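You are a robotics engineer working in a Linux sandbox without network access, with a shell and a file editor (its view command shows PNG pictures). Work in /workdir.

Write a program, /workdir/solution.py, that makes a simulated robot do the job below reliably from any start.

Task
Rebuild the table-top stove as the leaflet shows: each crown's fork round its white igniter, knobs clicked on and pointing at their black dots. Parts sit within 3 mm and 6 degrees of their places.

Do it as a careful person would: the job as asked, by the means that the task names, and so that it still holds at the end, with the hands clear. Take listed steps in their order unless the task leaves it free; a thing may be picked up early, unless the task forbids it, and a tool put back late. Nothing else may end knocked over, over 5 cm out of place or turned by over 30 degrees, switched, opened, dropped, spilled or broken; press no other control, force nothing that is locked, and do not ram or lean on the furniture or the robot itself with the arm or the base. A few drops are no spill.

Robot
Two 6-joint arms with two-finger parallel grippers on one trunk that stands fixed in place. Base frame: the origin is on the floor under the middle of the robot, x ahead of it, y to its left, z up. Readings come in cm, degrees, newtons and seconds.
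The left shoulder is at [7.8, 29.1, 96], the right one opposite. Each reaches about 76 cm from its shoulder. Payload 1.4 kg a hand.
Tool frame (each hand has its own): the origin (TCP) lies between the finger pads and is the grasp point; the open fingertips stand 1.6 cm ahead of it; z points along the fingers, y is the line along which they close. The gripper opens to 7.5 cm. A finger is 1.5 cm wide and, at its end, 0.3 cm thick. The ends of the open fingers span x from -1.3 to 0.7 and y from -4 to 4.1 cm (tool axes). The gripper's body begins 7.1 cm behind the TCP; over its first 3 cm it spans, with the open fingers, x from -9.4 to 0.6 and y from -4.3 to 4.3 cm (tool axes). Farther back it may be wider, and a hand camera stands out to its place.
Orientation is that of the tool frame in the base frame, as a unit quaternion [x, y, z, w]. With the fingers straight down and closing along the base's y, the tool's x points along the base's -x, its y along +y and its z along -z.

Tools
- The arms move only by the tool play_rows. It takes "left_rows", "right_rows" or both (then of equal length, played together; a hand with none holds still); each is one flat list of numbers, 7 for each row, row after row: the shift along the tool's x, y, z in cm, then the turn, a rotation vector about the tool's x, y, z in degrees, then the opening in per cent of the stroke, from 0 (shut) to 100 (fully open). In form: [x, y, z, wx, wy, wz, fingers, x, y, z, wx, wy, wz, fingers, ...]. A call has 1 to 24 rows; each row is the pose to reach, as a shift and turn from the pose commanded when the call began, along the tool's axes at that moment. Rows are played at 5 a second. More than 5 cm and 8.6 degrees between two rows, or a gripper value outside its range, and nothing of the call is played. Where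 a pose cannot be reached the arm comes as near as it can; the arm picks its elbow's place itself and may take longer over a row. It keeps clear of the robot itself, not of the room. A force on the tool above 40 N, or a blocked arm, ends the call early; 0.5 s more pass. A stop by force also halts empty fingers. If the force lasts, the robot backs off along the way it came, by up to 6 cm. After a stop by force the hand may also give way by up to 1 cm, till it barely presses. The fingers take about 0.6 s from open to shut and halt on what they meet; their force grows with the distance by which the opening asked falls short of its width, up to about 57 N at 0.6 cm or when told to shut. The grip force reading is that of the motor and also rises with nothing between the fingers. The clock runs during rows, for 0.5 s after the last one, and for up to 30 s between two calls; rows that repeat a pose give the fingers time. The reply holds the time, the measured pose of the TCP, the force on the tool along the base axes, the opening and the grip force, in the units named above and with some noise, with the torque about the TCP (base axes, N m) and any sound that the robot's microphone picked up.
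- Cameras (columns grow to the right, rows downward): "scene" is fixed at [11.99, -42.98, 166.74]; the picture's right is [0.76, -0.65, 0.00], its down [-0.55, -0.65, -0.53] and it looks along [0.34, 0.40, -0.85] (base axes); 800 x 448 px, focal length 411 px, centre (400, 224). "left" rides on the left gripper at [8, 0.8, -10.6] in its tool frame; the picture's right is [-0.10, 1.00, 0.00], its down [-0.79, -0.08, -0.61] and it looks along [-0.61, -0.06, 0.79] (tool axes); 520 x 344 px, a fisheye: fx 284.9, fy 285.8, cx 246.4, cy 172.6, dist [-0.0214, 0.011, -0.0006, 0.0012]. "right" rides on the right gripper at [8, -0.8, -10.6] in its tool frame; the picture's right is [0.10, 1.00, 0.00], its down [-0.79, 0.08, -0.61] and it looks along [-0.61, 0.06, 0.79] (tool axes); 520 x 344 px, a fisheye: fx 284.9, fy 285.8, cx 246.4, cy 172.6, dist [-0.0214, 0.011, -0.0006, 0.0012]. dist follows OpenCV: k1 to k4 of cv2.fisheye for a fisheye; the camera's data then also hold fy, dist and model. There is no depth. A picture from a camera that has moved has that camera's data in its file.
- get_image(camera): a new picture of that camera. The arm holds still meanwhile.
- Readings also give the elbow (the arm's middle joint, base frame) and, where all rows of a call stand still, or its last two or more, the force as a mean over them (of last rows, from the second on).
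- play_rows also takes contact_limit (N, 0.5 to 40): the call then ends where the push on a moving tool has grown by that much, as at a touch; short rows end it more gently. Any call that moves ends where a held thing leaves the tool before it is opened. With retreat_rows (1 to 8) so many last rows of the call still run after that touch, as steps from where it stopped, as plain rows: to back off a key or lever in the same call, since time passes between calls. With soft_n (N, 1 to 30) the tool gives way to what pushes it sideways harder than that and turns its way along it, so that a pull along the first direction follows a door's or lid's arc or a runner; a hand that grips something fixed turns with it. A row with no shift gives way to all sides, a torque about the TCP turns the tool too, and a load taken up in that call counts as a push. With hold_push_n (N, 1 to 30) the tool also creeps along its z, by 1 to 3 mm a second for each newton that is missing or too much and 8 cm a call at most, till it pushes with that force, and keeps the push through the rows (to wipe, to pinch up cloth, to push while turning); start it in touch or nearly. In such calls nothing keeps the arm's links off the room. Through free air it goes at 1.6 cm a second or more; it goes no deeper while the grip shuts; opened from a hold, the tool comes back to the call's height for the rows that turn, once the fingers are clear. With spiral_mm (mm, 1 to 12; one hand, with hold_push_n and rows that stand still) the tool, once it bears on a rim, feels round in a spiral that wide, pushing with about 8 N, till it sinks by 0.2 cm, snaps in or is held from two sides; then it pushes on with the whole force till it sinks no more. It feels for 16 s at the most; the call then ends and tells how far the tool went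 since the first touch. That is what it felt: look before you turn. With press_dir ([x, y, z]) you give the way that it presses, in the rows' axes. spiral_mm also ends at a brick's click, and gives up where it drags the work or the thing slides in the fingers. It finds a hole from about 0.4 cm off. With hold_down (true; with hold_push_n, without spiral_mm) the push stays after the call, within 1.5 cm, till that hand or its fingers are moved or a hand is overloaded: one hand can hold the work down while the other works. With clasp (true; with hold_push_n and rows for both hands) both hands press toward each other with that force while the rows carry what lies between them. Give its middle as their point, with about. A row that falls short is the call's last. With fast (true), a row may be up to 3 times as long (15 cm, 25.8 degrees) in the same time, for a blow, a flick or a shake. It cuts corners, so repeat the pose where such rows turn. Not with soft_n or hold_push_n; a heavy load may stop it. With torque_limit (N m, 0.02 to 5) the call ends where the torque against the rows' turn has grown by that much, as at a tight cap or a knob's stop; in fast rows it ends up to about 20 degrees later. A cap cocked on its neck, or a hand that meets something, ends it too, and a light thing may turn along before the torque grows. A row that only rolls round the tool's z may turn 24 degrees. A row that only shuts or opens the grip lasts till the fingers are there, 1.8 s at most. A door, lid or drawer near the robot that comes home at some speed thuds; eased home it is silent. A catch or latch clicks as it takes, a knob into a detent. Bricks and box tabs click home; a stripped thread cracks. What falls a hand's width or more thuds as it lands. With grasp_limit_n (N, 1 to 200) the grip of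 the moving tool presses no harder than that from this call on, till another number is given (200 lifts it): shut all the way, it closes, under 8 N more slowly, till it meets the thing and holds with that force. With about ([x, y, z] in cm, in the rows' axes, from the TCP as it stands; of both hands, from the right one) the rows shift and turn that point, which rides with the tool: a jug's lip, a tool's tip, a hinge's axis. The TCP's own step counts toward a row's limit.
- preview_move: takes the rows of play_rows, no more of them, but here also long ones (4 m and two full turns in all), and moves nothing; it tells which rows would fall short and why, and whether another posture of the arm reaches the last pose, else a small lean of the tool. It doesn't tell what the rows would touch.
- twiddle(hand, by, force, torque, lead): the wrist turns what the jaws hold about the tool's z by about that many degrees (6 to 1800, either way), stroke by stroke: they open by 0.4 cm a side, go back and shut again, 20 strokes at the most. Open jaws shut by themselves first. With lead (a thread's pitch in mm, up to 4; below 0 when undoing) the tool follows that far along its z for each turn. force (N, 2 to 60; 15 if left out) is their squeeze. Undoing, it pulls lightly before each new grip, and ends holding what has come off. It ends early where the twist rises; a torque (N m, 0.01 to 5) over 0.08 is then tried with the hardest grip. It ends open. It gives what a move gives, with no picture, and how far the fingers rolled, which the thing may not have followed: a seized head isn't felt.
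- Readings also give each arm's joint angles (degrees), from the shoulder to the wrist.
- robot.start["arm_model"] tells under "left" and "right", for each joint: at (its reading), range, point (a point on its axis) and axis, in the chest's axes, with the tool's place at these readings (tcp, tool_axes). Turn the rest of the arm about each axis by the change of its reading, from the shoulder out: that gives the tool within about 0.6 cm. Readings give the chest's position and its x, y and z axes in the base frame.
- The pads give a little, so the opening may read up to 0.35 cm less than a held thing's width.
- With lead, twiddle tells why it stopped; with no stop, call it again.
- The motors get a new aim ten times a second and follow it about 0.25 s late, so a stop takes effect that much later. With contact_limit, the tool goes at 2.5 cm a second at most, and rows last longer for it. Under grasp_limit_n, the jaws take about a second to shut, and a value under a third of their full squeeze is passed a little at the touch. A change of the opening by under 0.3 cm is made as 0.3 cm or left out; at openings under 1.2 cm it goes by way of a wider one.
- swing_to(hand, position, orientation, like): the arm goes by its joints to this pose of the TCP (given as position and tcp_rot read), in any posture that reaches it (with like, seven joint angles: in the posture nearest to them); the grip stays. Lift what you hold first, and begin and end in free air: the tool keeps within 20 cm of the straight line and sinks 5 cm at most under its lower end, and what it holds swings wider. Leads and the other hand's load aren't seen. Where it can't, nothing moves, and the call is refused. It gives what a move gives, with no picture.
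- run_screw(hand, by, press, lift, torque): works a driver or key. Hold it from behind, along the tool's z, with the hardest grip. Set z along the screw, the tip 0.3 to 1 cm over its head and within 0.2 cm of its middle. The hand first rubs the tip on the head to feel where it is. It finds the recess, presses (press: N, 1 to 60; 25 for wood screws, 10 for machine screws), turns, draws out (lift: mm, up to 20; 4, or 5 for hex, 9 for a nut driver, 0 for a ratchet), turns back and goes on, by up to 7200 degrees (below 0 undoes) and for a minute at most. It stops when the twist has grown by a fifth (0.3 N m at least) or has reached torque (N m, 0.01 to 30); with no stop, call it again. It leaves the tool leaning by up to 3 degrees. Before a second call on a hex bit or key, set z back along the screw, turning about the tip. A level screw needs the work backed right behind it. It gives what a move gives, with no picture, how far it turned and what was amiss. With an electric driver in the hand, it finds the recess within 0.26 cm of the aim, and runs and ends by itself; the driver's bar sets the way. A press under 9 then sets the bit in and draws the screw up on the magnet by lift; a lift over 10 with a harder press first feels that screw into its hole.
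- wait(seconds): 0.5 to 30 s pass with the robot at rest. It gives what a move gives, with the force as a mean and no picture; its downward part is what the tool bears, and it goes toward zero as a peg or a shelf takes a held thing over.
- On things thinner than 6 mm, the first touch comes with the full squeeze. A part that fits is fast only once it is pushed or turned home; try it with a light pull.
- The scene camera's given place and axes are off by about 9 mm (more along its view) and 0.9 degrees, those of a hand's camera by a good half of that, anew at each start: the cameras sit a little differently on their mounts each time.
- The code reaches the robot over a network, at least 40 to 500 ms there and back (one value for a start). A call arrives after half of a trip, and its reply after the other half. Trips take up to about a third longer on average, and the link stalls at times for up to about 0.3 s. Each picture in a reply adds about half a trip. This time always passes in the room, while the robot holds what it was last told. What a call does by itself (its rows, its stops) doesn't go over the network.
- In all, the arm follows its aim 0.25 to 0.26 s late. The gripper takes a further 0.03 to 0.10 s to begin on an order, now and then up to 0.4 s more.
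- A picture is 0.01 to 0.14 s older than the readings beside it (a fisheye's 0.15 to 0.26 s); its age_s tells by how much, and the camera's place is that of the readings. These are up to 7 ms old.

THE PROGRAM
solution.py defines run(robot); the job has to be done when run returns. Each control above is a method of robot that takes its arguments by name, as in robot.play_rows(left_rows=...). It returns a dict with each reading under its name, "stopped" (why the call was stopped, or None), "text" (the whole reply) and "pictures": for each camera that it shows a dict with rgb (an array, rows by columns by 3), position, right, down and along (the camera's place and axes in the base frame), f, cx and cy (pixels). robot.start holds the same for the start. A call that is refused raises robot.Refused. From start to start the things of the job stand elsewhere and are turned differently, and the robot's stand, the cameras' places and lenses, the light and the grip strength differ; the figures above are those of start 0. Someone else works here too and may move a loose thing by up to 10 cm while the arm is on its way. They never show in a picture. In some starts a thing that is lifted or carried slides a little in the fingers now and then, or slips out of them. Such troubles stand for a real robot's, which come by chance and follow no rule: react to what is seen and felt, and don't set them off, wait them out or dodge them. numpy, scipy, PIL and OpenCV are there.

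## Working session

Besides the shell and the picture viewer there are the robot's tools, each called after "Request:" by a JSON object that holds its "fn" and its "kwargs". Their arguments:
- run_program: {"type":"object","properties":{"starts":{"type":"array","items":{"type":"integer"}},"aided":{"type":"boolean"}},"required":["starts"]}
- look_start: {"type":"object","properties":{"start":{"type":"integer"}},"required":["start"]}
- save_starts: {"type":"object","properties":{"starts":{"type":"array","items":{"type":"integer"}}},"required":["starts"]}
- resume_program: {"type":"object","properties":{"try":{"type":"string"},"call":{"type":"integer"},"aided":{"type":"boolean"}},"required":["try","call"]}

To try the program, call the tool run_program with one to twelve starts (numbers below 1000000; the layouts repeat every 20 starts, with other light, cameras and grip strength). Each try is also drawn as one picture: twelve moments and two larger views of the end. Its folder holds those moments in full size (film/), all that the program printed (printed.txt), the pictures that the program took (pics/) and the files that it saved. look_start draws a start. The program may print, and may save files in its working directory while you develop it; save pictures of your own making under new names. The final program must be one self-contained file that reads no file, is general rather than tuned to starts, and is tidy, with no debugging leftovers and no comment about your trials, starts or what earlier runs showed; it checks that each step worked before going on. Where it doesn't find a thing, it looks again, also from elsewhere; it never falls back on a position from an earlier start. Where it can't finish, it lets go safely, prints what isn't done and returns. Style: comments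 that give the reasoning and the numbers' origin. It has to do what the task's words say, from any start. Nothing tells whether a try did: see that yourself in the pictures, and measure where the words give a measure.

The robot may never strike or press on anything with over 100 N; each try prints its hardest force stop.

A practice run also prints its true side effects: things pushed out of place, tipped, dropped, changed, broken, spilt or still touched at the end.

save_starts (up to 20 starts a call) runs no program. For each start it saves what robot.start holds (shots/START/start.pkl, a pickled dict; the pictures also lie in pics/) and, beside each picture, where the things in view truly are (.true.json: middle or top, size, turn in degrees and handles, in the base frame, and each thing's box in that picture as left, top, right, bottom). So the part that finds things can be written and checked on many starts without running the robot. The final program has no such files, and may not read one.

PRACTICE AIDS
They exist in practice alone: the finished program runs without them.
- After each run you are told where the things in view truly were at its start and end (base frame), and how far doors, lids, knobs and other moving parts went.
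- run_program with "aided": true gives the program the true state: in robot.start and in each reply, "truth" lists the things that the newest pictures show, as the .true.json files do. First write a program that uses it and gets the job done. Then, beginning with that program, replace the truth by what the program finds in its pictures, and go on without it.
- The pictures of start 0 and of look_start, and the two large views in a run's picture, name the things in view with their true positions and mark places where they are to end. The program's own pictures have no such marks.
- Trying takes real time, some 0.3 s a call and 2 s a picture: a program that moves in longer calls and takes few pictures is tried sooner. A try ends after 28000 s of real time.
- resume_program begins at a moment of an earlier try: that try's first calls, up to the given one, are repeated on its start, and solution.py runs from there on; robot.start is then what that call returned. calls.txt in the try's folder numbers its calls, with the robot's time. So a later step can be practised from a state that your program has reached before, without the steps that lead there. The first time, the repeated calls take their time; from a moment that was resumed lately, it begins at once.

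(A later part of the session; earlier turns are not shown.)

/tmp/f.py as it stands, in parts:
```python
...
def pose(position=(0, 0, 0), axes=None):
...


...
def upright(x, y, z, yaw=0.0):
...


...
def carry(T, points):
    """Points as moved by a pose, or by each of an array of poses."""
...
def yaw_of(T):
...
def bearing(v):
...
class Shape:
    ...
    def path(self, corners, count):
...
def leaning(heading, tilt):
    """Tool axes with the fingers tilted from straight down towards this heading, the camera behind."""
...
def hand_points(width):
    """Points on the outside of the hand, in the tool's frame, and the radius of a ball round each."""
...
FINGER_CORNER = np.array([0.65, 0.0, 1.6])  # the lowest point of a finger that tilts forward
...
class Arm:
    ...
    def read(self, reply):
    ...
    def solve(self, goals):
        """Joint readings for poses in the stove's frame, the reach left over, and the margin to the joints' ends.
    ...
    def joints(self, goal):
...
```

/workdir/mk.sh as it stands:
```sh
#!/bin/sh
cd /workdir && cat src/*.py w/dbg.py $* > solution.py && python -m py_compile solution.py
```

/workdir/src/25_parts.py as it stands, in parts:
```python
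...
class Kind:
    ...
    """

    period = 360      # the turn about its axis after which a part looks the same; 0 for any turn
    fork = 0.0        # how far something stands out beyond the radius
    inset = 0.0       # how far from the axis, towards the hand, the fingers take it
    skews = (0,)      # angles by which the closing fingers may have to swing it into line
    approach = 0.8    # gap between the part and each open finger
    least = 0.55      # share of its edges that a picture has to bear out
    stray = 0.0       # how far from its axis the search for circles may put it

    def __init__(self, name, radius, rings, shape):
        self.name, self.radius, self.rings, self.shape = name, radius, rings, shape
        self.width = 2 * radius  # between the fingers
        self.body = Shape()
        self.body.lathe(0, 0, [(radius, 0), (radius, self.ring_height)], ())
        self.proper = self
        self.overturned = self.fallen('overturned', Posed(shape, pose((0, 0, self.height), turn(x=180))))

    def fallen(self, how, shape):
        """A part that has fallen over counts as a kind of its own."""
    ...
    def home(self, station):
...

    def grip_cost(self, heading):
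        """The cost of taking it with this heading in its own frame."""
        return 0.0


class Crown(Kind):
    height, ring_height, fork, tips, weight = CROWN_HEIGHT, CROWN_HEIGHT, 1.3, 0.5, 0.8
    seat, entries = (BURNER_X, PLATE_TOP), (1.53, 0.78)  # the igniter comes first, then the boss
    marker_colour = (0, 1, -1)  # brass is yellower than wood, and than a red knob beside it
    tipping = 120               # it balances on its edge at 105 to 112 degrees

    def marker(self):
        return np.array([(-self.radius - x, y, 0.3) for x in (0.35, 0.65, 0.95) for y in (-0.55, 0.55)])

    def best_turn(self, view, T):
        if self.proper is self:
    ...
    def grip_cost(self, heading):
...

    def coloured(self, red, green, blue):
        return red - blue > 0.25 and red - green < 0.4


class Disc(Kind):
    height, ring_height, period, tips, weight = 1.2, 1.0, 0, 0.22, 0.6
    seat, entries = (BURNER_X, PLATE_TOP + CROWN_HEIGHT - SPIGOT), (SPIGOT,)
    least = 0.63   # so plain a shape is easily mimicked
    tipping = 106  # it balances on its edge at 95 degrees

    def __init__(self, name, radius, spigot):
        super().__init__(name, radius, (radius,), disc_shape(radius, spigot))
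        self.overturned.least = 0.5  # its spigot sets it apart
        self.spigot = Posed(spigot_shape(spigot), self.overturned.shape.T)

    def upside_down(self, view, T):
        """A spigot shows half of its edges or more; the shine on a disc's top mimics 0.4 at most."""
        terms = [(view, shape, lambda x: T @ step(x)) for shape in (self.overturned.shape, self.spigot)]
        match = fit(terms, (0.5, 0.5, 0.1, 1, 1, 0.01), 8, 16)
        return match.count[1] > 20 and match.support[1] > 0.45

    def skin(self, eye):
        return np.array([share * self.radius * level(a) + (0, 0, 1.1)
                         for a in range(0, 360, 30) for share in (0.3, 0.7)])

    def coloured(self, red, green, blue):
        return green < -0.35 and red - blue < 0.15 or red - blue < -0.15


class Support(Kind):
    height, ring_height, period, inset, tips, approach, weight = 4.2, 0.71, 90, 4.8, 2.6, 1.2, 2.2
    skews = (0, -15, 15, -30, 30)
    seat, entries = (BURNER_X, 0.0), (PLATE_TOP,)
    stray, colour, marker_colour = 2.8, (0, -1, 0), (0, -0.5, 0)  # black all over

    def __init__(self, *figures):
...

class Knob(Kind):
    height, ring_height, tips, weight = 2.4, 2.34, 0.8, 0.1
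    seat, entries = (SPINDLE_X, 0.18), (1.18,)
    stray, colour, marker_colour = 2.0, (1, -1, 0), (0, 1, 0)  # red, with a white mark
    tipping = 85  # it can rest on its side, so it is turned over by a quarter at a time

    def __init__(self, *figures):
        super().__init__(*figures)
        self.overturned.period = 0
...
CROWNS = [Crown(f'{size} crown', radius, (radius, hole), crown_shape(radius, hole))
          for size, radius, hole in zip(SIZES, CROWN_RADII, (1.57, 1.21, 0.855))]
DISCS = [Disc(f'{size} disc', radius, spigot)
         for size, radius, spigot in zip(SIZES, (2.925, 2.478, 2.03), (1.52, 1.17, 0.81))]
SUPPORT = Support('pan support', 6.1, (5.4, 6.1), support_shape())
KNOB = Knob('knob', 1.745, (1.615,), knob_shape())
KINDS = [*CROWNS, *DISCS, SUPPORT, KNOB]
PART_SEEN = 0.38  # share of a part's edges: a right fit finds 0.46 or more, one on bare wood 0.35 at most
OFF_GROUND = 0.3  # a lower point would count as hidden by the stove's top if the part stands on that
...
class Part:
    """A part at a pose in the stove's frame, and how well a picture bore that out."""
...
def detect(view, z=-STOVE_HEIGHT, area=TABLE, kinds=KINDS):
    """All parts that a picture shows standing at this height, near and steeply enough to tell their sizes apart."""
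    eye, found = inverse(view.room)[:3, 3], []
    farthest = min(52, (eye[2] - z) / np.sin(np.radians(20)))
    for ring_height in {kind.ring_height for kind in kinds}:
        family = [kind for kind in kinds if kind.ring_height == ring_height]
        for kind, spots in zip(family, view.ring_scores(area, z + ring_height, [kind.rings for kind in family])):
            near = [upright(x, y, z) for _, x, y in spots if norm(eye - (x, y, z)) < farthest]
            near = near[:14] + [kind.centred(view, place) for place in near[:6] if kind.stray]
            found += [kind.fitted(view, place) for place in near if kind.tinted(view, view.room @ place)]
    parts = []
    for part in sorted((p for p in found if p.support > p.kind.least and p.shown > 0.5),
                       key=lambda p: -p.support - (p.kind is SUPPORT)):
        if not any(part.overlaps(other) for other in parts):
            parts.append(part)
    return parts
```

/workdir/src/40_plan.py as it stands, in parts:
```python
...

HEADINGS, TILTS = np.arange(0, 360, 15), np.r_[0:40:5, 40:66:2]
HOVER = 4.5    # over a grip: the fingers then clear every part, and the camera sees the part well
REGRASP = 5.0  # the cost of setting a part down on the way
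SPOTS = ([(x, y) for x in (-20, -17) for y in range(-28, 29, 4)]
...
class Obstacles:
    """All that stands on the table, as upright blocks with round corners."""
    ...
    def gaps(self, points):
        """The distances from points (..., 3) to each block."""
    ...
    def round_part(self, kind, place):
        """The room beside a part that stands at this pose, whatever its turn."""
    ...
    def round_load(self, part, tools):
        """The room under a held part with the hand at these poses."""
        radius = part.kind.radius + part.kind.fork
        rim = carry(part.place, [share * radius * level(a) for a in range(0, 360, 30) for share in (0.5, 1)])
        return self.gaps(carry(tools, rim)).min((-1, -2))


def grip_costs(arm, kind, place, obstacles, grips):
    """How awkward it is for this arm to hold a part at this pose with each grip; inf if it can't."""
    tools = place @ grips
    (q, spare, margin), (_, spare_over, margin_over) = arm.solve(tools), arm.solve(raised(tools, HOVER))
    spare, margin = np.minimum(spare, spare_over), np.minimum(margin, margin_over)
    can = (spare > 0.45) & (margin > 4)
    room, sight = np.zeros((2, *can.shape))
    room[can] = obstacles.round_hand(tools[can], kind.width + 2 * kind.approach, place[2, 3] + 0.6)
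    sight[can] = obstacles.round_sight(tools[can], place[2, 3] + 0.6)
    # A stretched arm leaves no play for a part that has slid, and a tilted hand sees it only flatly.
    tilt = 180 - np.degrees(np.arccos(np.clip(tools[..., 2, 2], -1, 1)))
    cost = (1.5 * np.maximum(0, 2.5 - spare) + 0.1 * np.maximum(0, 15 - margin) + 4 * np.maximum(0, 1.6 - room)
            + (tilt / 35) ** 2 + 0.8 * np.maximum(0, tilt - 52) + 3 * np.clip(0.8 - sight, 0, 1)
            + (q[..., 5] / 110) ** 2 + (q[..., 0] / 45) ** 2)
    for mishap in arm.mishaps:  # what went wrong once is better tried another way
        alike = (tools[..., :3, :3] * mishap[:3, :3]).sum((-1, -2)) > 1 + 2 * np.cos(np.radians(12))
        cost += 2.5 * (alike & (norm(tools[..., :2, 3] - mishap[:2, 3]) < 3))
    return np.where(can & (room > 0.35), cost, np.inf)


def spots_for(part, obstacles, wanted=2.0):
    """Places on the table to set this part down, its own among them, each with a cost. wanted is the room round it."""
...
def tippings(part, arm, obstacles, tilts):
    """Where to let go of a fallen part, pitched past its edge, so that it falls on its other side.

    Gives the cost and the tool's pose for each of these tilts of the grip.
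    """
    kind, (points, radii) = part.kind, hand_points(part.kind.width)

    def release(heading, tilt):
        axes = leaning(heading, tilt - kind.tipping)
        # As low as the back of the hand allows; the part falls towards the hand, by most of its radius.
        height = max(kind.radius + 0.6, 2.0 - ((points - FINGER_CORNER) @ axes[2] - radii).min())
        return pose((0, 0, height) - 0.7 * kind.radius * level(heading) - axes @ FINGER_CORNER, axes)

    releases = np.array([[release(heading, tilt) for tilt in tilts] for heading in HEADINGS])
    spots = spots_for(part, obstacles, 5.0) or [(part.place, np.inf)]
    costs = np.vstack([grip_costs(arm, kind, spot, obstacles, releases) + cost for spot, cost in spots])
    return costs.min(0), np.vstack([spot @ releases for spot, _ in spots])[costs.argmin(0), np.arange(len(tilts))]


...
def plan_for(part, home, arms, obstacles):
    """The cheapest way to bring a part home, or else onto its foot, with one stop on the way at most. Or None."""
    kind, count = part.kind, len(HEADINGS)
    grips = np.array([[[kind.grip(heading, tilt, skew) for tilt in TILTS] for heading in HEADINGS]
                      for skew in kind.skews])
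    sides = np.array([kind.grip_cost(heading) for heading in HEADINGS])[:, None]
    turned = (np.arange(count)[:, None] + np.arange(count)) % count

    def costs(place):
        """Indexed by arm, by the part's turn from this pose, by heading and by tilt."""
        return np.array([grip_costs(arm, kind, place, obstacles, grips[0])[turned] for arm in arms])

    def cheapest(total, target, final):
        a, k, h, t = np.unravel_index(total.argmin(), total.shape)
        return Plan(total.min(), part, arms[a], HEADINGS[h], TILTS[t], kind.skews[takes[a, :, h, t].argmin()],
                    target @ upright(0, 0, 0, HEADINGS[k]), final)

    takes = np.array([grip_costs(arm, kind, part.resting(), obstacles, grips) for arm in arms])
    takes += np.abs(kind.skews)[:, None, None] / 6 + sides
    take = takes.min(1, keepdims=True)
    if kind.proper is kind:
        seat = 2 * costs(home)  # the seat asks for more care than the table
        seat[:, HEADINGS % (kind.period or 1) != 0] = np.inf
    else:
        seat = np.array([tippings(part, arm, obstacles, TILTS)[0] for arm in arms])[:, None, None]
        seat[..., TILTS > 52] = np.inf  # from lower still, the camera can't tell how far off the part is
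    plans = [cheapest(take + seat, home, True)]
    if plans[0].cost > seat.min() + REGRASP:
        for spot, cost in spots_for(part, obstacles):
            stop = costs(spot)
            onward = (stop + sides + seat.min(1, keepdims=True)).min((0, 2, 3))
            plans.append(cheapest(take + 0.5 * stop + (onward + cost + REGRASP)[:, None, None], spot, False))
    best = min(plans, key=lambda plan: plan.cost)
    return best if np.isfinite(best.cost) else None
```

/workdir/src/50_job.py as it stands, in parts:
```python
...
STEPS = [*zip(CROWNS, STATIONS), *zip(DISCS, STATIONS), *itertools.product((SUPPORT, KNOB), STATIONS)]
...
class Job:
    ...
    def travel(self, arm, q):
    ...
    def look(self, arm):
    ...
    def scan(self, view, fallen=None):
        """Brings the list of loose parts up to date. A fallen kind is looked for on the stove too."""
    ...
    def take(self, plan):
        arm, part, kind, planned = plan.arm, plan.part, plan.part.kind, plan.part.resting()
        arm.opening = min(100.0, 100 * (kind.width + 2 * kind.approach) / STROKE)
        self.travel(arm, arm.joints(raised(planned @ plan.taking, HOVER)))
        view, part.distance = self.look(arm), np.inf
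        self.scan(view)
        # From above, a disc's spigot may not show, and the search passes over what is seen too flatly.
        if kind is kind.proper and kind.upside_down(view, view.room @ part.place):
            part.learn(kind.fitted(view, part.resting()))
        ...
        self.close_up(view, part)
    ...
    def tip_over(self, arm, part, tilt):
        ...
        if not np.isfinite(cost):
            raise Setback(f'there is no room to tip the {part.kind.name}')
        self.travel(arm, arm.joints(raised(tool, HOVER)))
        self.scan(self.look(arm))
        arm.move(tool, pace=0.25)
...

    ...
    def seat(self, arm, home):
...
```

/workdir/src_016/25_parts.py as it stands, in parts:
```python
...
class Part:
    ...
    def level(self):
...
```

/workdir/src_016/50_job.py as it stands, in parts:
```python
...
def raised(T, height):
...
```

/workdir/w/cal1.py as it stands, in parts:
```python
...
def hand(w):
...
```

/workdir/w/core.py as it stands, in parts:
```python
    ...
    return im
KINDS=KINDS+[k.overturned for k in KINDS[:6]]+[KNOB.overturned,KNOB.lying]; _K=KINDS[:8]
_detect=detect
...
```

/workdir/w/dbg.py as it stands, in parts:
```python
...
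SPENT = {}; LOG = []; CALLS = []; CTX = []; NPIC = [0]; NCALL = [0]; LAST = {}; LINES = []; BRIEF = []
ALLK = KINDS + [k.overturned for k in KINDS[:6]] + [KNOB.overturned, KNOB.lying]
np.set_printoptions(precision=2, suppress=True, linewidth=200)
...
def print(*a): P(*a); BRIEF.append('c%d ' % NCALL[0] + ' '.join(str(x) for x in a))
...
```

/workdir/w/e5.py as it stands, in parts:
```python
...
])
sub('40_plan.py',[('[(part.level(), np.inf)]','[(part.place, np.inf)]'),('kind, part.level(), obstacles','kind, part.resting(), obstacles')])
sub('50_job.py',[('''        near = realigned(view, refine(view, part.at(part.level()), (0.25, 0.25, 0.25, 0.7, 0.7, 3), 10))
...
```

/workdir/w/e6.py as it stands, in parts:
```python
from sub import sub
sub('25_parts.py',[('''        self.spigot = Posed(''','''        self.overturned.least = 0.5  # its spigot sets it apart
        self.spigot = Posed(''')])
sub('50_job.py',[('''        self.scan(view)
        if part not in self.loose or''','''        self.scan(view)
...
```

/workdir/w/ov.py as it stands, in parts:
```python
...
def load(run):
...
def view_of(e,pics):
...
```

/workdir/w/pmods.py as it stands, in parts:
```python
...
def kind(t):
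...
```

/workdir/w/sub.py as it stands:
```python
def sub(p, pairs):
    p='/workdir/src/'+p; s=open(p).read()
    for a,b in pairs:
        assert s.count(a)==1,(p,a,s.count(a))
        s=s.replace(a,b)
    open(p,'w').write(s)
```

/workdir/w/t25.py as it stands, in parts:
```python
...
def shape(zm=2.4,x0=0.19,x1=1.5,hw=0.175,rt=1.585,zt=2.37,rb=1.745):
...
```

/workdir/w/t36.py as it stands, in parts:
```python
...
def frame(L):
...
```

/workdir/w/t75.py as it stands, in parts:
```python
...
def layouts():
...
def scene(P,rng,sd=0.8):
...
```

```bash
cd /workdir; cat src/*.py | cmp - solution.py && echo same; cd runs/040_start101; cat printed.txt; ls pics | wc -l; grep -n -i -E "stop|left the" calls.txt | head; tail -3 calls.txt; ls pics | grep -E "png" | tail -75 | tr '\n' ' '
```

```text
same
Setback: the right arm did not get there: stopped in row 12 (right hand): the held thing left the tool; the commanded pose is now the measured one.
Setback: the pan support does not lie as it was seen before.
Not done: the pan support of the small burner.
446
838 1332.7 s wait
839 1332.9 s get_image
840 1337.8 s play_rows
625_right.png 628_right.png 631_right.png 634_right.png 637_right.png 641_left.png 644_left.png 647_left.png 650_left.png 654_left.png 657_left.png 660_left.png 664_right.png 667_right.png 670_right.png 673_right.png 676_right.png 679_right.png 684_left.png 687_left.png 690_left.png 693_left.png 696_left.png 699_left.png 702_left.png 705_left.png 709_right.png 713_right.png 716_right.png 719_right.png 722_right.png 725_right.png 728_right.png 732_left.png 735_left.png 738_left.png 741_left.png 744_left.png 748_left.png 751_left.png 754_left.png 758_right.png 761_right.png 764_right.png 767_right.png 770_right.png 773_right.png 776_right.png 779_right.png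 783_right.png 787_left.png 790_left.png 793_left.png 796_left.png 802_left.png 807_left.png 811_left.png 821_left.png 825_right.png 828_right.png 831_right.png 836_right.png 839_right.png 843_right.png 852_right.png 855_right.png 858_right.png 865_right.png 871_right.png 876_right.png 880_right.png 890_right.png 893_right.png 896_right.png 900_left.png 
```

View /workdir/runs/040_start101/film.png

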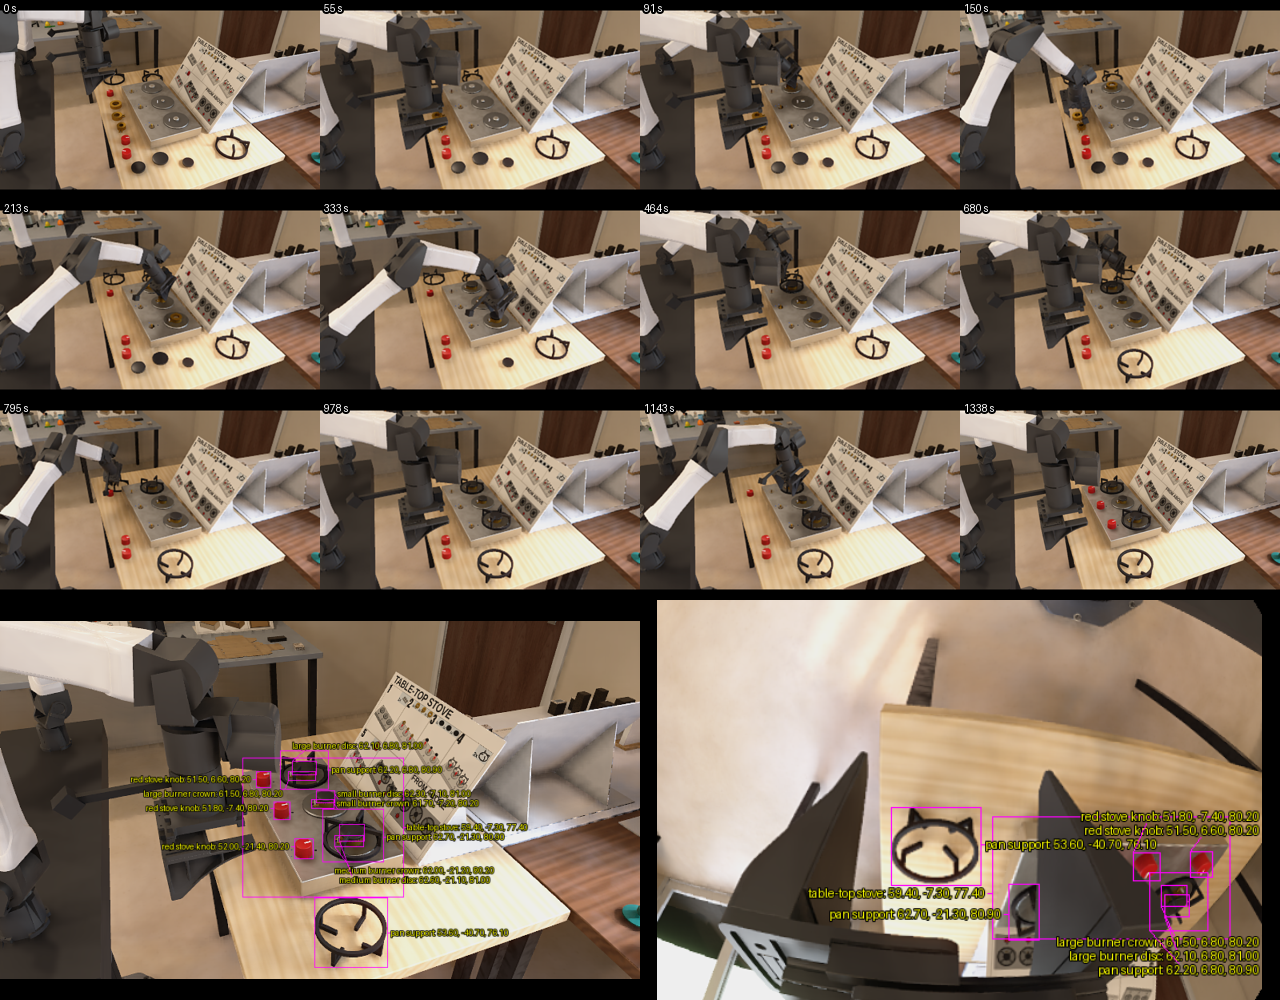

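```bash
cd /workdir; for f in runs/0[2-3]*/log.txt; do awk -v f=$(basename $(dirname $f)) '/TAKE/{t=$0} /STOP.*held thing/{split(t,a," "); print f, a[2],a[3], "|", $0}' $f; done | cut -c1-100 | sort -u -k1,3 | awk '{print $1,$2,$3}' | column -c 160; ls w/*.py | grep -v -E 'w/t[0-9]+\.py' | tr '\n' ' '; ls -t w/x*.py 2>/dev/null | head
```

```text
w/20_new.py w/acal.py w/acal2.py w/acal3.py w/acal4.py w/ba1.py w/cal1.py w/cal2.py w/cal3.py w/cal4.py w/cal5.py w/cam.py w/core.py w/crop.py w/crops.py w/dbg.py w/e1.py w/e2.py w/e3.py w/e4.py w/e5.py w/e6.py w/fcal.py w/fcal2.py w/fing.py w/fing2.py w/gam.py w/gcal.py w/ical.py w/jit.py w/kin.py w/lg.py w/mods.py w/mont.py w/old_10_geom.py w/old_20_vision.py w/oldcore.py w/ov.py w/pmods.py w/sub.py w/x1.py w/x10.py w/x2.py w/x3.py w/x4.py w/x5.py w/x6.py w/x7.py w/x8.py w/x9.py w/x_knob.py w/x_resume.py w/xlib.py w/x10.py
w/x9.py
w/x8.py
w/x7.py
w/x6.py
w/x5.py
w/x4.py
w/x3.py
w/x2.py
w/x1.pybash: column: command not found
```

```bash
cd /workdir/runs/040_start101; awk '{print $4}' calls.txt | sort | uniq -c; sed -n '300,420p' calls.txt | awk '{printf "%s:%s:%s ", $1,$2,substr($4,1,4)}'; echo; ls pics | grep png | sed -n '60,110p' | tr '\n' ' '
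```

```text
    220 get_image
    397 play_rows
      3 swing_to
    220 wait
300:447.3:play 301:451.6:play 302:452.8:wait 303:453.0:get_ 304:455.1:play 305:456.0:play 306:456.9:play 307:457.7:play 308:458.9:wait 309:459.1:get_ 310:460.8:play 311:461.8:play 312:462.6:play 313:463.9:wait 314:464.0:get_ 315:466.2:play 316:469.5:play 317:470.6:wait 318:470.8:get_ 319:471.9:play 320:473.2:play 321:474.9:play 322:476.1:wait 323:476.3:get_ 324:482.0:play 325:486.7:play 326:487.9:wait 327:488.1:get_ 328:490.7:play 329:491.9:wait 330:492.1:get_ 331:493.8:play 332:495.0:wait 333:495.2:get_ 334:496.8:play 335:498.5:play 336:502.2:play 337:503.5:play 338:505.0:play 339:505.9:swin 340:508.3:play 341:509.5:wait 342:509.7:get_ 343:512.1:play 344:513.3:wait 345:513.5:get_ 346:515.9:play 347:517.1:wait 348:517.2:get_ 349:520.9:play 350:522.1:wait 351:522.3:get_ 352:525.9:play 353:527.1:wait 354:527.3:get_ 355:531.5:play 356:532.8:wait 357:532.9:get_ 358:537.1:play 359:538.3:wait 360:538.5:get_ 361:542.5:play 362:543.6:wait 363:543.8:get_ 364:548.5:play 365:553.2:play 366:554.4:wait 367:554.6:get_ 368:557.9:play 369:559.0:wait 370:559.2:get_ 371:562.4:play 372:563.6:wait 373:563.8:get_ 374:568.2:play 375:569.3:wait 376:569.5:get_ 377:572.1:play 378:573.3:wait 379:573.5:get_ 380:576.9:play 381:578.1:wait 382:578.2:get_ 383:581.2:play 384:582.4:wait 385:582.8:get_ 386:587.7:play 387:588.9:wait 388:589.1:get_ 389:591.2:play 390:592.7:play 391:596.1:play 392:597.3:wait 393:597.5:get_ 394:599.8:play 395:600.9:wait 396:601.1:get_ 397:603.8:play 398:605.1:wait 399:605.3:get_ 400:608.9:play 401:610.1:wait 402:610.3:get_ 403:613.8:play 404:615.0:wait 405:615.1:get_ 406:617.9:play 407:619.1:wait 408:619.3:get_ 409:623.9:play 410:625.1:wait 411:625.2:get_ 412:629.0:play 413:630.2:wait 414:630.3:get_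 415:635.4:play 416:639.5:play 417:640.7:wait 418:640.9:get_ 419:643.4:play 420:644.6:wait 
280_right.png 283_right.png 288_right.png 295_right.png 301_right.png 306_right.png 311_right.png 316_right.png 319_right.png 322_right.png 327_left.png 331_right.png 336_left.png 339_left.png 344_left.png 350_left.png 356_left.png 360_left.png 365_left.png 369_right.png 373_right.png 376_right.png 385_right.png 388_right.png 392_right.png 395_right.png 398_right.png 401_right.png 404_right.png 407_right.png 412_left.png 415_left.png 418_left.png 421_left.png 424_left.png 428_left.png 431_left.png 434_left.png 439_left.png 442_left.png 445_left.png 449_left.png 452_left.png 455_left.png 458_left.png 461_left.png 465_right.png 469_right.png 472_right.png 475_right.png 478_right.png 
```

```bash
cd /workdir; for f in runs/0[2-3]*/log.txt; do awk -v f=$(basename $(dirname $f)) '/TAKE/{t=$0} /STOP.*held thing/{split(t,a," "); printf "%s:%s-%s ", f, a[2],a[3]}' $f; done; echo; cat w/x_resume.py; echo ----; cat w/x_knob.py; echo; ls runs | grep -c start
```

```text
023_start10:large-crown 023_start4:large-disc 029_start27:medium-crown 029_start27:pan-support 029_start37:knob-left 029_start37:knob-left 035_start47:small-crown 037_start40:medium-disc 037_start49:small-crown 037_start49:pan-support 037_start56:small-disc 037_start58:large-crown 038_start52:small-disc 038_start53:pan-support 038_start55:large-disc 038_start57:small-crown 038_start57:large-disc 

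# ---- resume helper ----
def fresh(robot):
    robot = Spy(robot); start = dict(robot.wait(seconds=0.5)); NPIC[0] -= 2
    start['pictures'] = {n: robot.get_image(camera=n)['pictures'][n] for n in ('left', 'right')}; NPIC[0] += 2
    robot.start = start
    return robot
def _run(robot):
    robot = fresh(robot._r)
    job = Job(robot)
    for kind, station in STEPS[:DONE]: job.seated[kind, station] = Part(kind, kind.home(station))
    ACTION(job)
----

STEPS[:] = [s for s in STEPS if s[0] is KNOB]
_click = Job.click; NK = [0]
def _kt(): return [(t['name'][:14], t['yaw'], np.round(t['centre'], 2).tolist()) for t in LAST['truth'] if 'knob' in t['name'] and t['centre'][2] > 78 or 'table-top' in t['name']]
def click(self, arm, home):
    r = _click(self, arm, home); NK[0] += 1
    self.inspect(arm); print('clicked', r, arm.clicked, _kt())
    if NK[0] == 2:
        for a in (5, 10, 20):
            arm.move(home @ upright(0, 0, 0, a) @ inverse(arm.held.place), pace=0.2, free=False)
            p = self.inspect(arm); print('twist', a, np.round(p.misfit(home), 1), LAST['r'][arm.name + '_ft_torque'], _kt())
        arm.move(home @ inverse(arm.held.place), pace=0.2, free=False)
        p = self.inspect(arm); print('back', np.round(p.misfit(home), 1), _kt())
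    return r
Job.click = click
_home = Knob.home
Knob.home = lambda self, station: _home(self, station) @ upright(0, 0, 0, {14.0: 5, -14.0: 0, 0.0: 12}[station])

129
```

```bash
cd /workdir/runs/040_start101/pics; python - <<'E'
import cv2,numpy as np
fs=['373_right','376_right','385_right','388_right','392_right','395_right','398_right','401_right','404_right']
ims=[cv2.imread(f+'.png')[::-1,::-1].copy() for f in fs]
for i,f in zip(ims,fs): cv2.putText(i,f,(5,20),0,0.7,(0,255,255),2)
cv2.imwrite('/workdir/w/a.png',np.vstack([np.hstack(ims[i:i+3]) for i in (0,3,6)]))
E
```

```text
(no output)
```

View /workdir/w/a.png

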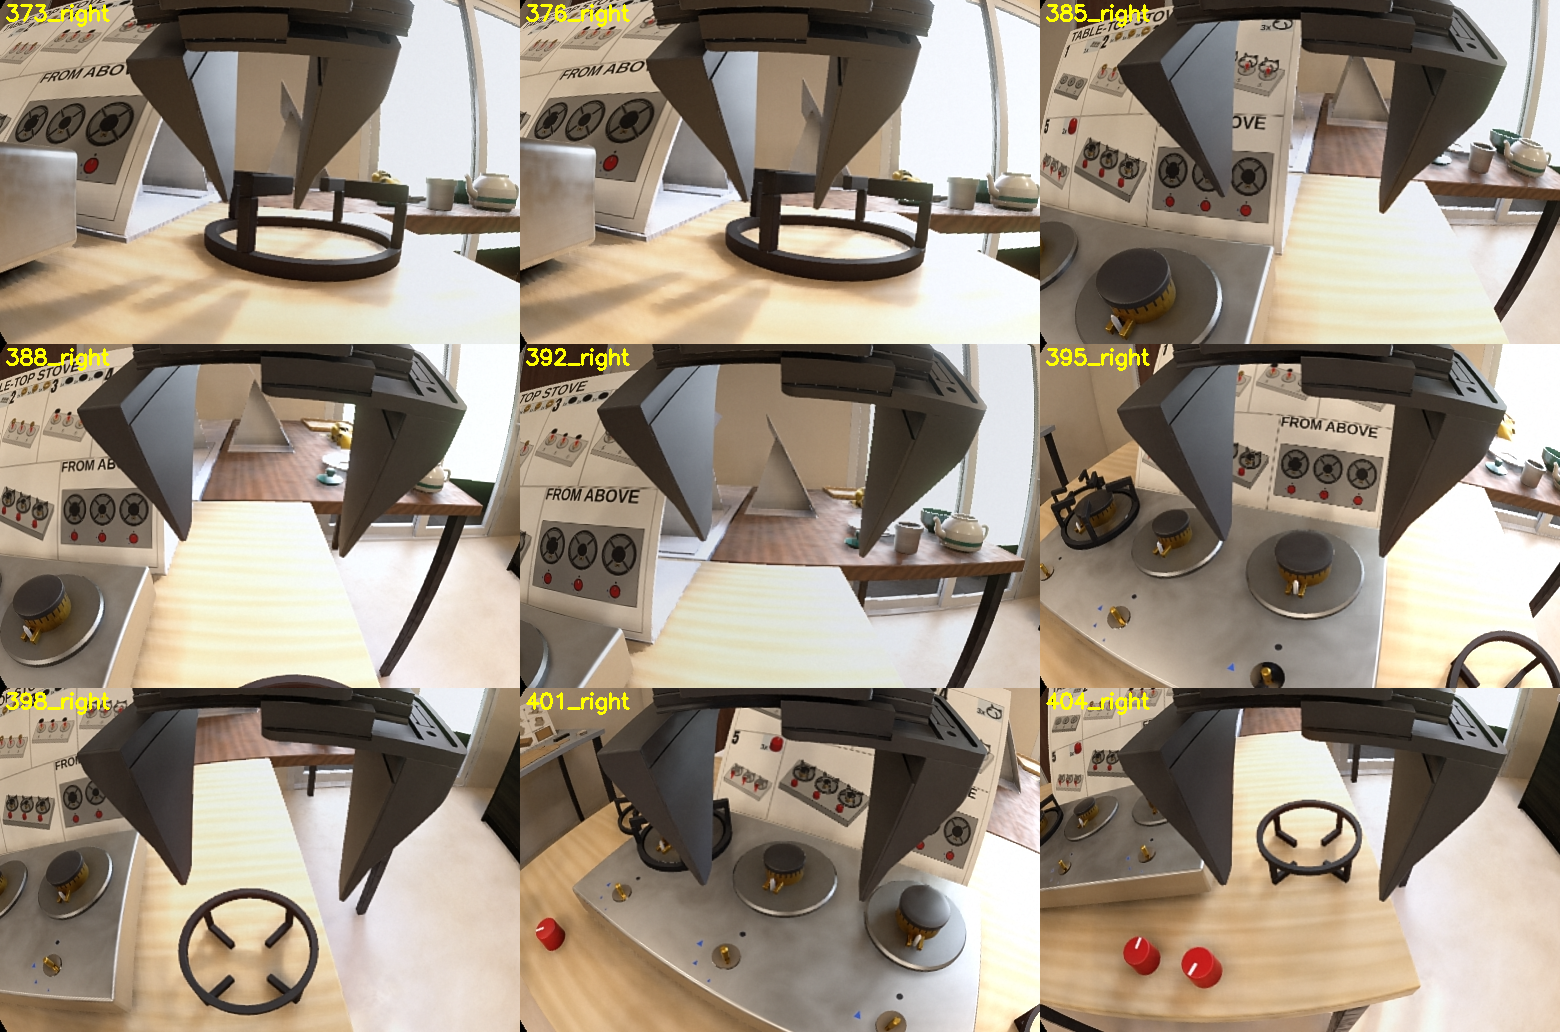

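```bash
cd /workdir; cp -r src src_bak_040; cd w; python - <<'E'
from sub import sub
sub('25_parts.py',[
('''    def grip_cost(self, heading):
        """The cost of taking it with this heading in its own frame."""
        return 0.0
''','''    def grip_cost(self, heading):
        """The cost of taking it with this heading in its own frame."""
        return 0.0

    def hover(self, tool):
        """The tool's pose from which it goes straight to a grip."""
        return raised(tool, HOVER)

    def release(self, heading, tilt):
        """The tool's pose over a spot for letting go of a fallen part that it has pitched past its edge."""
        axes, (points, radii) = leaning(heading, tilt - self.tipping), hand_points(self.width)
        # As low as the back of the hand allows; the part falls towards the hand, by most of its radius.
        height = max(self.radius + 0.6, 2.0 - ((points - FINGER_CORNER) @ axes[2] - radii).min())
        return pose((0, 0, height) - 0.7 * self.radius * level(heading) - axes @ FINGER_CORNER, axes)
'''),
('''    def coloured(self, red, green, blue):
        return green < -0.7

''','''    def coloured(self, red, green, blue):
        return green < -0.7


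class OverturnedSupport(Support):
    """It lies on its bars. Its ring is wider than the grip, so the fingers reach in under that for a post."""

    ring_height, skews = Support.height, (0, -15, 15)
    backwards = 35  # only the fingers' straight front edges get far enough in; the table allows no more tilt
    tipping = 116   # it balances on its edge at 104 degrees

    def __init__(self, proper):
        super().__init__(proper.overturned.name, proper.radius, proper.rings, proper.overturned.shape)
        self.proper, self.body = proper, Shape()

    def marker(self):
        return carry(self.shape.T, super().marker())

    def skin(self, eye):
        return carry(self.shape.T, super().skin(eye))

    def grip(self, heading, tilt, skew=0):
        # This leaves 2.5 mm to the table and 5 mm to the ring.
        axes = leaning(heading + skew + 180, -self.backwards)
        return pose((0, 0, 1.05) - 4.95 * level(heading) - axes @ FINGER_CORNER, axes)

    def hover(self, tool):
        return tool @ pose((0, 0, -6))

    def release(self, heading, tilt):
        # It hangs 11.3 cm down from the fingers and falls through under the hand.
        axes = leaning(heading, self.tipping - self.backwards)
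        return pose((0, 0, 12) + 0.7 * self.radius * level(heading) - axes @ FINGER_CORNER, axes)

'''),
("KINDS = [*CROWNS, *DISCS, SUPPORT, KNOB]\n","KINDS = [*CROWNS, *DISCS, SUPPORT, KNOB, OverturnedSupport(SUPPORT)]\nHOVER = 4.5       # over a grip: the fingers then clear every part, and the camera sees the part well\n"),
("key=lambda p: -p.support - (p.kind is SUPPORT)):","key=lambda p: -p.support - (p.kind.proper is SUPPORT)):"),
])
sub('40_plan.py',[
("HOVER = 4.5    # over a grip: the fingers then clear every part, and the camera sees the part well\n",""),
('''    kind, (points, radii) = part.kind, hand_points(part.kind.width)

    def release(heading, tilt):
        axes = leaning(heading, tilt - kind.tipping)
        # As low as the back of the hand allows; the part falls towards the hand, by most of its radius.
        height = max(kind.radius + 0.6, 2.0 - ((points - FINGER_CORNER) @ axes[2] - radii).min())
        return pose((0, 0, height) - 0.7 * kind.radius * level(heading) - axes @ FINGER_CORNER, axes)

    releases = np.array([[release(heading, tilt) for tilt in tilts] for heading in HEADINGS])
    spots = spots_for(part, obstacles, 5.0) or [(part.place, np.inf)]
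    costs = np.vstack([grip_costs(arm, kind, spot, obstacles, releases) + cost for spot, cost in spots])
''','''    releases = np.array([[part.kind.release(heading, tilt) for tilt in tilts] for heading in HEADINGS])
    spots = spots_for(part, obstacles, 5.0) or [(part.place, np.inf)]
    costs = np.vstack([grip_costs(arm, part.kind, spot, obstacles, releases) + cost for spot, cost in spots])
'''),
("(q, spare, margin), (_, spare_over, margin_over) = arm.solve(tools), arm.solve(raised(tools, HOVER))","(q, spare, margin), (_, spare_over, margin_over) = arm.solve(tools), arm.solve(kind.hover(tools))"),
])
sub('50_job.py',[("self.travel(arm, arm.joints(raised(planned @ plan.taking, HOVER)))","self.travel(arm, arm.joints(kind.hover(planned @ plan.taking)))")])
s=open('dbg.py').read().replace("ALLK = KINDS + [k.overturned for k in KINDS[:6]] + [KNOB.overturned, KNOB.lying]","ALLK = KINDS[:8] + [k.overturned for k in KINDS[:6]] + [KNOB.overturned, KNOB.lying] + KINDS[8:]"); open('dbg.py','w').write(s)
s=open('core.py').read().replace("KINDS=KINDS+[k.overturned for k in KINDS[:6]]+[KNOB.overturned,KNOB.lying]; _K=KINDS[:8]","_K=KINDS; KINDS=KINDS[:8]+[k.overturned for k in KINDS[:6]]+[KNOB.overturned,KNOB.lying]+KINDS[8:]"); open('core.py','w').write(s)
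E
cat t75.py | head -50
```

```text
# play every layout through the planner with random arm errors
from core import *
import json,time
def layouts():
    if os.path.exists('layouts.pkl'): return pickle.load(open('layouts.pkl','rb'))
    out={}
    for s in range(20):
        T=[]
        for k in (s,s+20):
            for f in sorted(glob.glob('/workdir/shots/%d/pics/*.true.json'%k)): T+=json.load(open(f))['things']
        for r in sorted(glob.glob('/workdir/runs/0[12]*_start%d/log.pkl'%s)):
            if r.split('/')[-2][:3] in ('015','017','018','020','021','024','025','026'): continue
            try: L=pickle.load(open(r,'rb'))
            except Exception: continue
            for e in L['log'][:10]: T+=e.get('truth') or []
        P=[]
        for t in T:
            if 'leaf' not in t['name'] and not any(q['name']==t['name'] and (norm(np.array(q['centre'])-t['centre'])<1 or t['name'] not in('pan support','red stove knob') or sum(x['name']==t['name'] for x in P)>=3) for q in P): P.append(t)
        out[s]=[t for t in P if any(w in t['name'] for w in ('burner','support','stove'))]
    pickle.dump(out,open('layouts.pkl','wb')); return out
def kind_of(n):
    if 'support' in n: return SUPPORT
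    if 'knob' in n: return KNOB
    return (CROWNS if 'crown' in n else DISCS)[SIZES.index(n.split()[0])]
def scene(P,rng,sd=0.8):
    st=[t for t in P if t['name']=='table-top stove'][0]; u=[*st['centre'][:2],78.75,st['yaw']+90]; W=inverse(upright(*u)); parts=[]
    for t in P:
        if t is st: continue
        k=kind_of(t['name']); yaw=t['yaw']-st['yaw']; c=carry(W,t['centre'])+(0.6*level(yaw) if k.fork else 0)
        parts.append(Part(k,upright(c[0],c[1],-4.75,yaw)))
    arms=[]
    for side in (1,-1):
        a=Arm.__new__(Arm); a.side=side; a.name='left' if side>0 else 'right'; a.mishaps=[]; a.unknowns=UNKNOWNS.astype(float); a.unknowns[:4]=u+rng.normal(0,1,4)*(0.6,0.4,0.3,0.4); a.unknowns[4:10]=rng.normal(0,sd,6); arms.append(a)
    return parts,arms
def play(parts,arms):
    seated=[]; moves=0; worst=0; fails=[]; tilt=0
    for kind,y in STEPS:
        for _ in range(4):
            plans=[plan_for(p,kind.home(y),arms,Obstacles([q for q in parts+seated if q is not p])) for p in parts if p.kind is kind]
            plan=min(filter(None,plans),key=lambda p:p.cost,default=None)
            if not plan: fails.append((kind.name,y,[p.place[:2,3].round() for p in parts if p.kind is kind])); break
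            moves+=1; worst=max(worst,plan.cost); tilt=max(tilt,plan.tilt); plan.part.place=plan.target
            if plan.final: parts.remove(plan.part); seated.append(plan.part); break
        else: fails.append((kind.name,y,'loop'))
    return moves,round(float(worst)),int(tilt),fails
if __name__=='__main__':
    Ls=layouts()
    for s in range(int(sys.argv[1]),20,2):
        t0=time.time(); print(s,len(Ls[s]),[play(*scene(Ls[s],np.random.default_rng(s*10+i))) for i in range(int(sys.argv[2]))],'%.0fs'%(time.time()-t0),flush=True)
```

```bash
cd /workdir/w; python - <<'E'
from sub import sub
sub('40_plan.py',[('''        rim = carry(part.place, [share * radius * level(a) for a in range(0, 360, 30) for share in (0.5, 1)])
        return self.gaps(carry(tools, rim)).min((-1, -2))
''','''        rims = [share * radius * level(a) + (0, 0, z) for a in range(0, 360, 30)
                for share, z in ((0.5, 0), (1, 0), (1, part.kind.height))]
        return self.gaps(carry(tools @ part.place, rims)).min((-1, -2))
''')])
sub('50_job.py',[("        self.travel(arm, arm.joints(raised(tool, HOVER)))\n        self.scan(self.look(arm))","        self.travel(arm, arm.joints(part.kind.hover(tool)))\n        self.scan(self.look(arm))")])
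E
cat > t83.py <<'E'
# planner coverage for an overturned support at random places
from t75 import *
OS=KINDS[-1]; Ls=layouts(); rng=np.random.default_rng(int(sys.argv[1])); ok=0; n=0
for i in range(int(sys.argv[2])):
    s=rng.integers(20); parts,arms=scene(Ls[s],rng)
    others=[p for p in parts if p.kind is KNOB]+[Part(k,k.home(y)) for k,y in STEPS[:8]]
    while True:
        x,y=rng.uniform(-20,14),rng.uniform(-37,37); pl=upright(x,y,-4.75,rng.uniform(0,90))
        if Obstacles(others).round_part(OS,pl)>0.2: break
    p=Part(OS,pl); out=[]
    for _ in range(3):
        plan=plan_for(p,SUPPORT.home(0),arms,Obstacles(others))
        if not plan: out.append(None); break
        out.append((plan.arm.name,round(plan.cost),plan.final))
        if plan.final:
            (c,),(t,)=tippings(p,plan.arm,Obstacles(others),[plan.tilt]); out.append((t[:3,3].round().tolist(),round(bearing(t[:3,2])))); ok+=1; break
        p.place=plan.target
    n+=1; print(s,round(x),round(y),round(yaw_of(pl)),out,flush=True)
print(ok,'of',n)
E
(python t83.py 0 25 > o1.txt &  python t83.py 1 25 > o2.txt; wait); cat o1.txt o2.txt | cut -c1-170
```

```text
17 -3 29 84 [('left', 34, True), ([3.0, 31.0, 8.0], 15)]
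12 -18 -7 18 [('right', 36, True), ([-10.0, -29.0, 8.0], 30)]
18 13 -36 78 [None]
1 -6 30 4 [None]
11 13 32 67 [None]
16 13 -32 45 [None]
11 7 -30 52 [None]
14 10 -31 64 [None]
6 0 -28 84 [('right', 37, True), ([3.0, -30.0, 8.0], 0)]
15 -9 33 18 [None]
5 4 30 31 [None]
10 -5 -34 17 [('right', 35, True), ([-4.0, -31.0, 8.0], -30)]
7 0 34 64 [('left', 37, True), ([3.0, 29.0, 8.0], -15)]
18 -1 32 35 [None]
11 -17 28 85 [('left', 36, True), ([-10.0, 28.0, 8.0], -45)]
3 -20 -5 69 [('right', 38, True), ([-3.0, -31.0, 8.0], -15)]
6 -16 -31 48 [('right', 34, True), ([-4.0, -31.0, 8.0], -30)]
12 -9 32 43 [None]
12 12 -35 17 [None]
17 9 29 7 [('left', 38, True), ([3.0, 29.0, 8.0], -15)]
8 9 29 46 [None]
0 -2 34 64 [('left', 37, True), ([3.0, 31.0, 8.0], 15)]
8 -19 36 74 [('left', 34, True), ([-10.0, 29.0, 8.0], -30)]
18 1 -36 10 [('right', 37, True), ([3.0, -31.0, 8.0], -15)]
6 6 -31 34 [('right', 38, True), ([9.0, -32.0, 8.0], -15)]
13 of 25
9 -2 -28 56 [None]
10 7 34 14 [None]
0 -7 -37 24 [('right', 34, True), ([-10.0, -29.0, 8.0], 30)]
9 0 31 62 [None]
7 -13 36 68 [('left', 34, True), ([-3.0, 29.0, 8.0], -15)]
10 -17 34 49 [('left', 34, True), ([-4.0, 28.0, 8.0], -45)]
10 9 32 2 [None]
15 -4 28 28 [None]
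13 -19 -32 87 [('right', 39, True), ([2.0, -28.0, 8.0], 45)]
0 -18 -33 19 [('right', 34, True), ([-10.0, -28.0, 8.0], 45)]
18 8 -33 74 [('right', 39, True), ([3.0, -31.0, 8.0], -15)]
2 -7 36 37 [None]
12 -13 -29 35 [('right', 33, True), ([-10.0, -29.0, 8.0], 30)]
5 11 30 9 [None]
6 -8 -31 33 [('right', 33, True), ([-5.0, -32.0, 8.0], -30)]
7 -9 33 87 [('left', 36, True), ([-6.0, 32.0, 8.0], -15)]
11 -3 32 21 [None]
19 6 33 20 [None]
3 8 32 40 [None]
3 4 -34 3 [('right', 35, True), ([3.0, -30.0, 8.0], 0)]
3 -5 -29 49 [None]
0 -11 29 81 [('left', 34, True), ([-10.0, 31.0, 8.0], 30)]
2 8 35 75 [('left', 38, True), ([3.0, 31.0, 8.0], 15)]
0 -20 1 65 [None]
11 -8 -36 39 [('right', 37, True), ([-4.0, -31.0, 8.0], -30)]
13 of 25
```

```bash
cd /workdir/w; python - <<'E'
from sub import sub
s=open('../src/25_parts.py').read()
a=s.index('class OverturnedSupport'); b=s.index('class Knob(Kind)')
s=s[:a]+'''class OverturnedSupport(Support):
    """It lies on its bars, and its ring is wider than the grip. The hand holds it with the camera over its middle.

    Tilted forward, the fingers reach through the ring for a bar, which does for moving it. To tip it they
    have to stay outside, so they tilt back as far as the table allows and reach in under the ring for a post.
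    """

    ring_height, skews, tilts, tipping_tilt = Support.height, (0, -15, 15), np.array([-35, 30, 35, 40, 45]), -35
    tipping = 116  # it balances on its edge at 104 degrees

    def __init__(self, proper):
        super().__init__(proper.overturned.name, proper.radius, proper.rings, proper.overturned.shape)
        self.proper, self.body = proper, Shape()

    def marker(self):
        return carry(self.shape.T, super().marker())

    def skin(self, eye):
        return carry(self.shape.T, super().skin(eye))

    def grip(self, heading, tilt, skew=0):
        # Both grips leave 2.5 mm to the table and 5 mm to the ring.
        axes, (out, up) = leaning(heading + skew + 180, tilt), (4.95, 1.05) if tilt < 0 else (2.8, 0.25)
        return pose((0, 0, up) - out * level(heading) - axes @ FINGER_CORNER, axes)

    def hover(self, tool):
        return tool @ pose((0, 0, -7.5))

    def release(self, heading, tilt):
        # It hangs 11.3 cm down from the fingers, and falls through under the hand.
        axes = leaning(heading, tilt + self.tipping)
        return pose((0, 0, 12) + 0.7 * self.radius * level(heading) - axes @ FINGER_CORNER, axes)


'''+s[b:]
open('../src/25_parts.py','w').write(s)
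sub('25_parts.py',[('''    stray = 0.0       # how far from its axis the search for circles may put it
''','''    stray = 0.0       # how far from its axis the search for circles may put it
    tilts = np.r_[0:40:5, 40:66:2]  # of the fingers that take it
    tipping_tilt = 52  # the most for tipping it; from lower still, the camera can't tell how far off it is
''')])
sub('40_plan.py',[("HEADINGS, TILTS = np.arange(0, 360, 15), np.r_[0:40:5, 40:66:2]","HEADINGS = np.arange(0, 360, 15)"),
("for tilt in TILTS] for heading","for tilt in kind.tilts] for heading"),
("HEADINGS[h], TILTS[t], kind.skews[takes[a, :, h, t].argmin()],\n                    target","HEADINGS[h], kind.tilts[t], kind.skews[takes[a, :, h, t].argmin()],\n                    target"),
("tippings(part, arm, obstacles, TILTS)[0]","tippings(part, arm, obstacles, kind.tilts)[0]"),
("        seat[..., TILTS > 52] = np.inf  # from lower still, the camera can't tell how far off the part is\n","        seat[..., kind.tilts > kind.tipping_tilt] = np.inf\n")])
E
grep -n TILTS ../src/*.py; (python t83.py 0 25 > o1.txt &  python t83.py 1 25 > o2.txt; wait); grep -h -E "None|of" o1.txt o2.txt | cut -c1-170;  grep -h False o1.txt | head -8
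```

```text
18 13 -36 78 [None]
12 12 -35 17 [None]
23 of 25
10 9 32 2 [None]
5 11 30 9 [None]
23 of 25
1 -6 30 4 [('left', 39, False), ('left', 33, True), ([-4.0, 29.0, 8.0], -30)]
11 13 32 67 [('left', 46, False), ('left', 33, True), ([2.0, 29.0, 8.0], -30)]
16 13 -32 45 [('right', 45, False), ('right', 34, True), ([3.0, -31.0, 8.0], -15)]
11 7 -30 52 [('right', 41, False), ('right', 34, True), ([-4.0, -31.0, 8.0], -30)]
14 10 -31 64 [('right', 43, False), ('right', 33, True), ([2.0, -29.0, 8.0], 30)]
15 -9 33 18 [('left', 39, False), ('left', 33, True), ([-6.0, 31.0, 8.0], -30)]
5 4 30 31 [('left', 41, False), ('left', 33, True), ([-4.0, 28.0, 8.0], -45)]
18 -1 32 35 [('left', 39, False), ('left', 33, True), ([1.0, 30.0, 8.0], -45)]
```

```bash
cd /workdir/w; cat > t84.py <<'E'
from ov import *
import time
OS=KINDS[-1]; n=bad=0; tops=[]; t0=time.time()
for r in sorted(glob.glob('/workdir/runs/03[78]*'))[int(sys.argv[1])::2]:
    run,L,pics=load(os.path.basename(r))
    for e in L['log']:
        if not e.get('found') or 'home' in e or e['ctx'][-1:] not in (['survey'],['explore'],['take']): continue
        e2=dict(e); e2['things']=[(k,p) for k,p in e['things'] if p[2,3]>-2]; v=view_of(e2,pics); n+=1
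        f=detect(v,kinds=[OS])
        if f:
            allf=detect(v); win=[p for p in allf if p.kind is OS]; bad+=len(win)
            print(run[-11:],e['n'],[(p.place[:2,3].round().tolist(),round(p.support,2),round(p.shown,2)) for p in f],'WINS' if win else '',flush=True)
print(n,bad,time.time()-t0)
E
(timeout 560 python t84.py 0 > o1.txt &  timeout 560 python t84.py 1 > o2.txt; wait); cat o1.txt o2.txt | grep -E "WINS|^[0-9]+ [0-9]+ " | cut -c1-150 | head -40; cat o1.txt o2.txt | wc -l
cat > x11.py <<'E'
DONE = 7
ACTION = Job.rebuild
E
cd ..; ./mk.sh w/x_resume.py w/x11.py
```

```text
566 0 45.97947573661804
522 0 44.61590075492859
2
```

Request:
{"fn": "resume_program", "kwargs": {"try": "040_start101", "call": 339, "aided": true}}

```text
start 101: the program ran to its end; ended at 1026 s after 312 calls; force stops 0; side effects: none; picture: runs/041_start101/film.png
truly, at the start (base frame, cm): table-top stove middle [59.4, -7.3, 77.4], turned -89.0 degrees; large burner crown middle [42.5, 4.7, 74.8], turned -159.0 degrees; large burner disc middle [50.6, -34.6, 74.6], turned -106.0 degrees; pan support middle [68.2, 23.4, 76.1], turned 81.0 degrees; small burner crown middle [41.3, -13.0, 74.8], turned -21.0 degrees; small burner disc middle [59.2, -39.7, 74.6], turned -156.0 degrees; pan support middle [78.6, -38.4, 76.1], turned 13.0 degrees; medium burner crown middle [41.9, -4.9, 74.8], turned 89.0 degrees; medium burner disc middle [42.0, -35.7, 74.6], turned -15.0 degrees; pan support middle [47.3, 30.1, 76.1], turned 18.0 degrees; red stove knob middle [42.1, 14.9, 75.2], turned 57.0 degrees; red stove knob middle [41.1, -21.3, 75.2], turned -104.0 degrees; red stove knob middle [39.7, -28.4, 75.2], turned 61.0 degrees
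truly, at the end (base frame, cm): table-top stove middle [59.4, -7.3, 77.4], turned -89.0 degrees; large burner crown middle [61.5, 6.8, 80.2], turned -90.0 degrees; large burner disc middle [62.1, 6.8, 81.0], turned -106.0 degrees; pan support middle [62.6, -21.2, 80.9], turned 91.0 degrees; small burner crown middle [61.7, -7.2, 80.2], turned -88.0 degrees; small burner disc middle [62.3, -7.1, 81.0], turned -81.0 degrees; pan support middle [62.2, -7.2, 80.9], turned -89.0 degrees; medium burner crown middle [62.0, -21.2, 80.2], turned -89.0 degrees; medium burner disc middle [62.6, -21.1, 81.0], turned 30.0 degrees; pan support middle [62.2, 6.8, 80.9], turned 1.0 degrees; red stove knob middle [51.8, -7.4, 80.2], turned -89.0 degrees; red stove knob middle [51.5, 6.6, 80.2], turned -90.0 degrees; red stove knob middle [52.0, -21.4, 80.2], turned -91.0 degrees
c184 knob does not lie as it was seen before.
calls 312 pics 72 robot time 1025.8 real 1004
```

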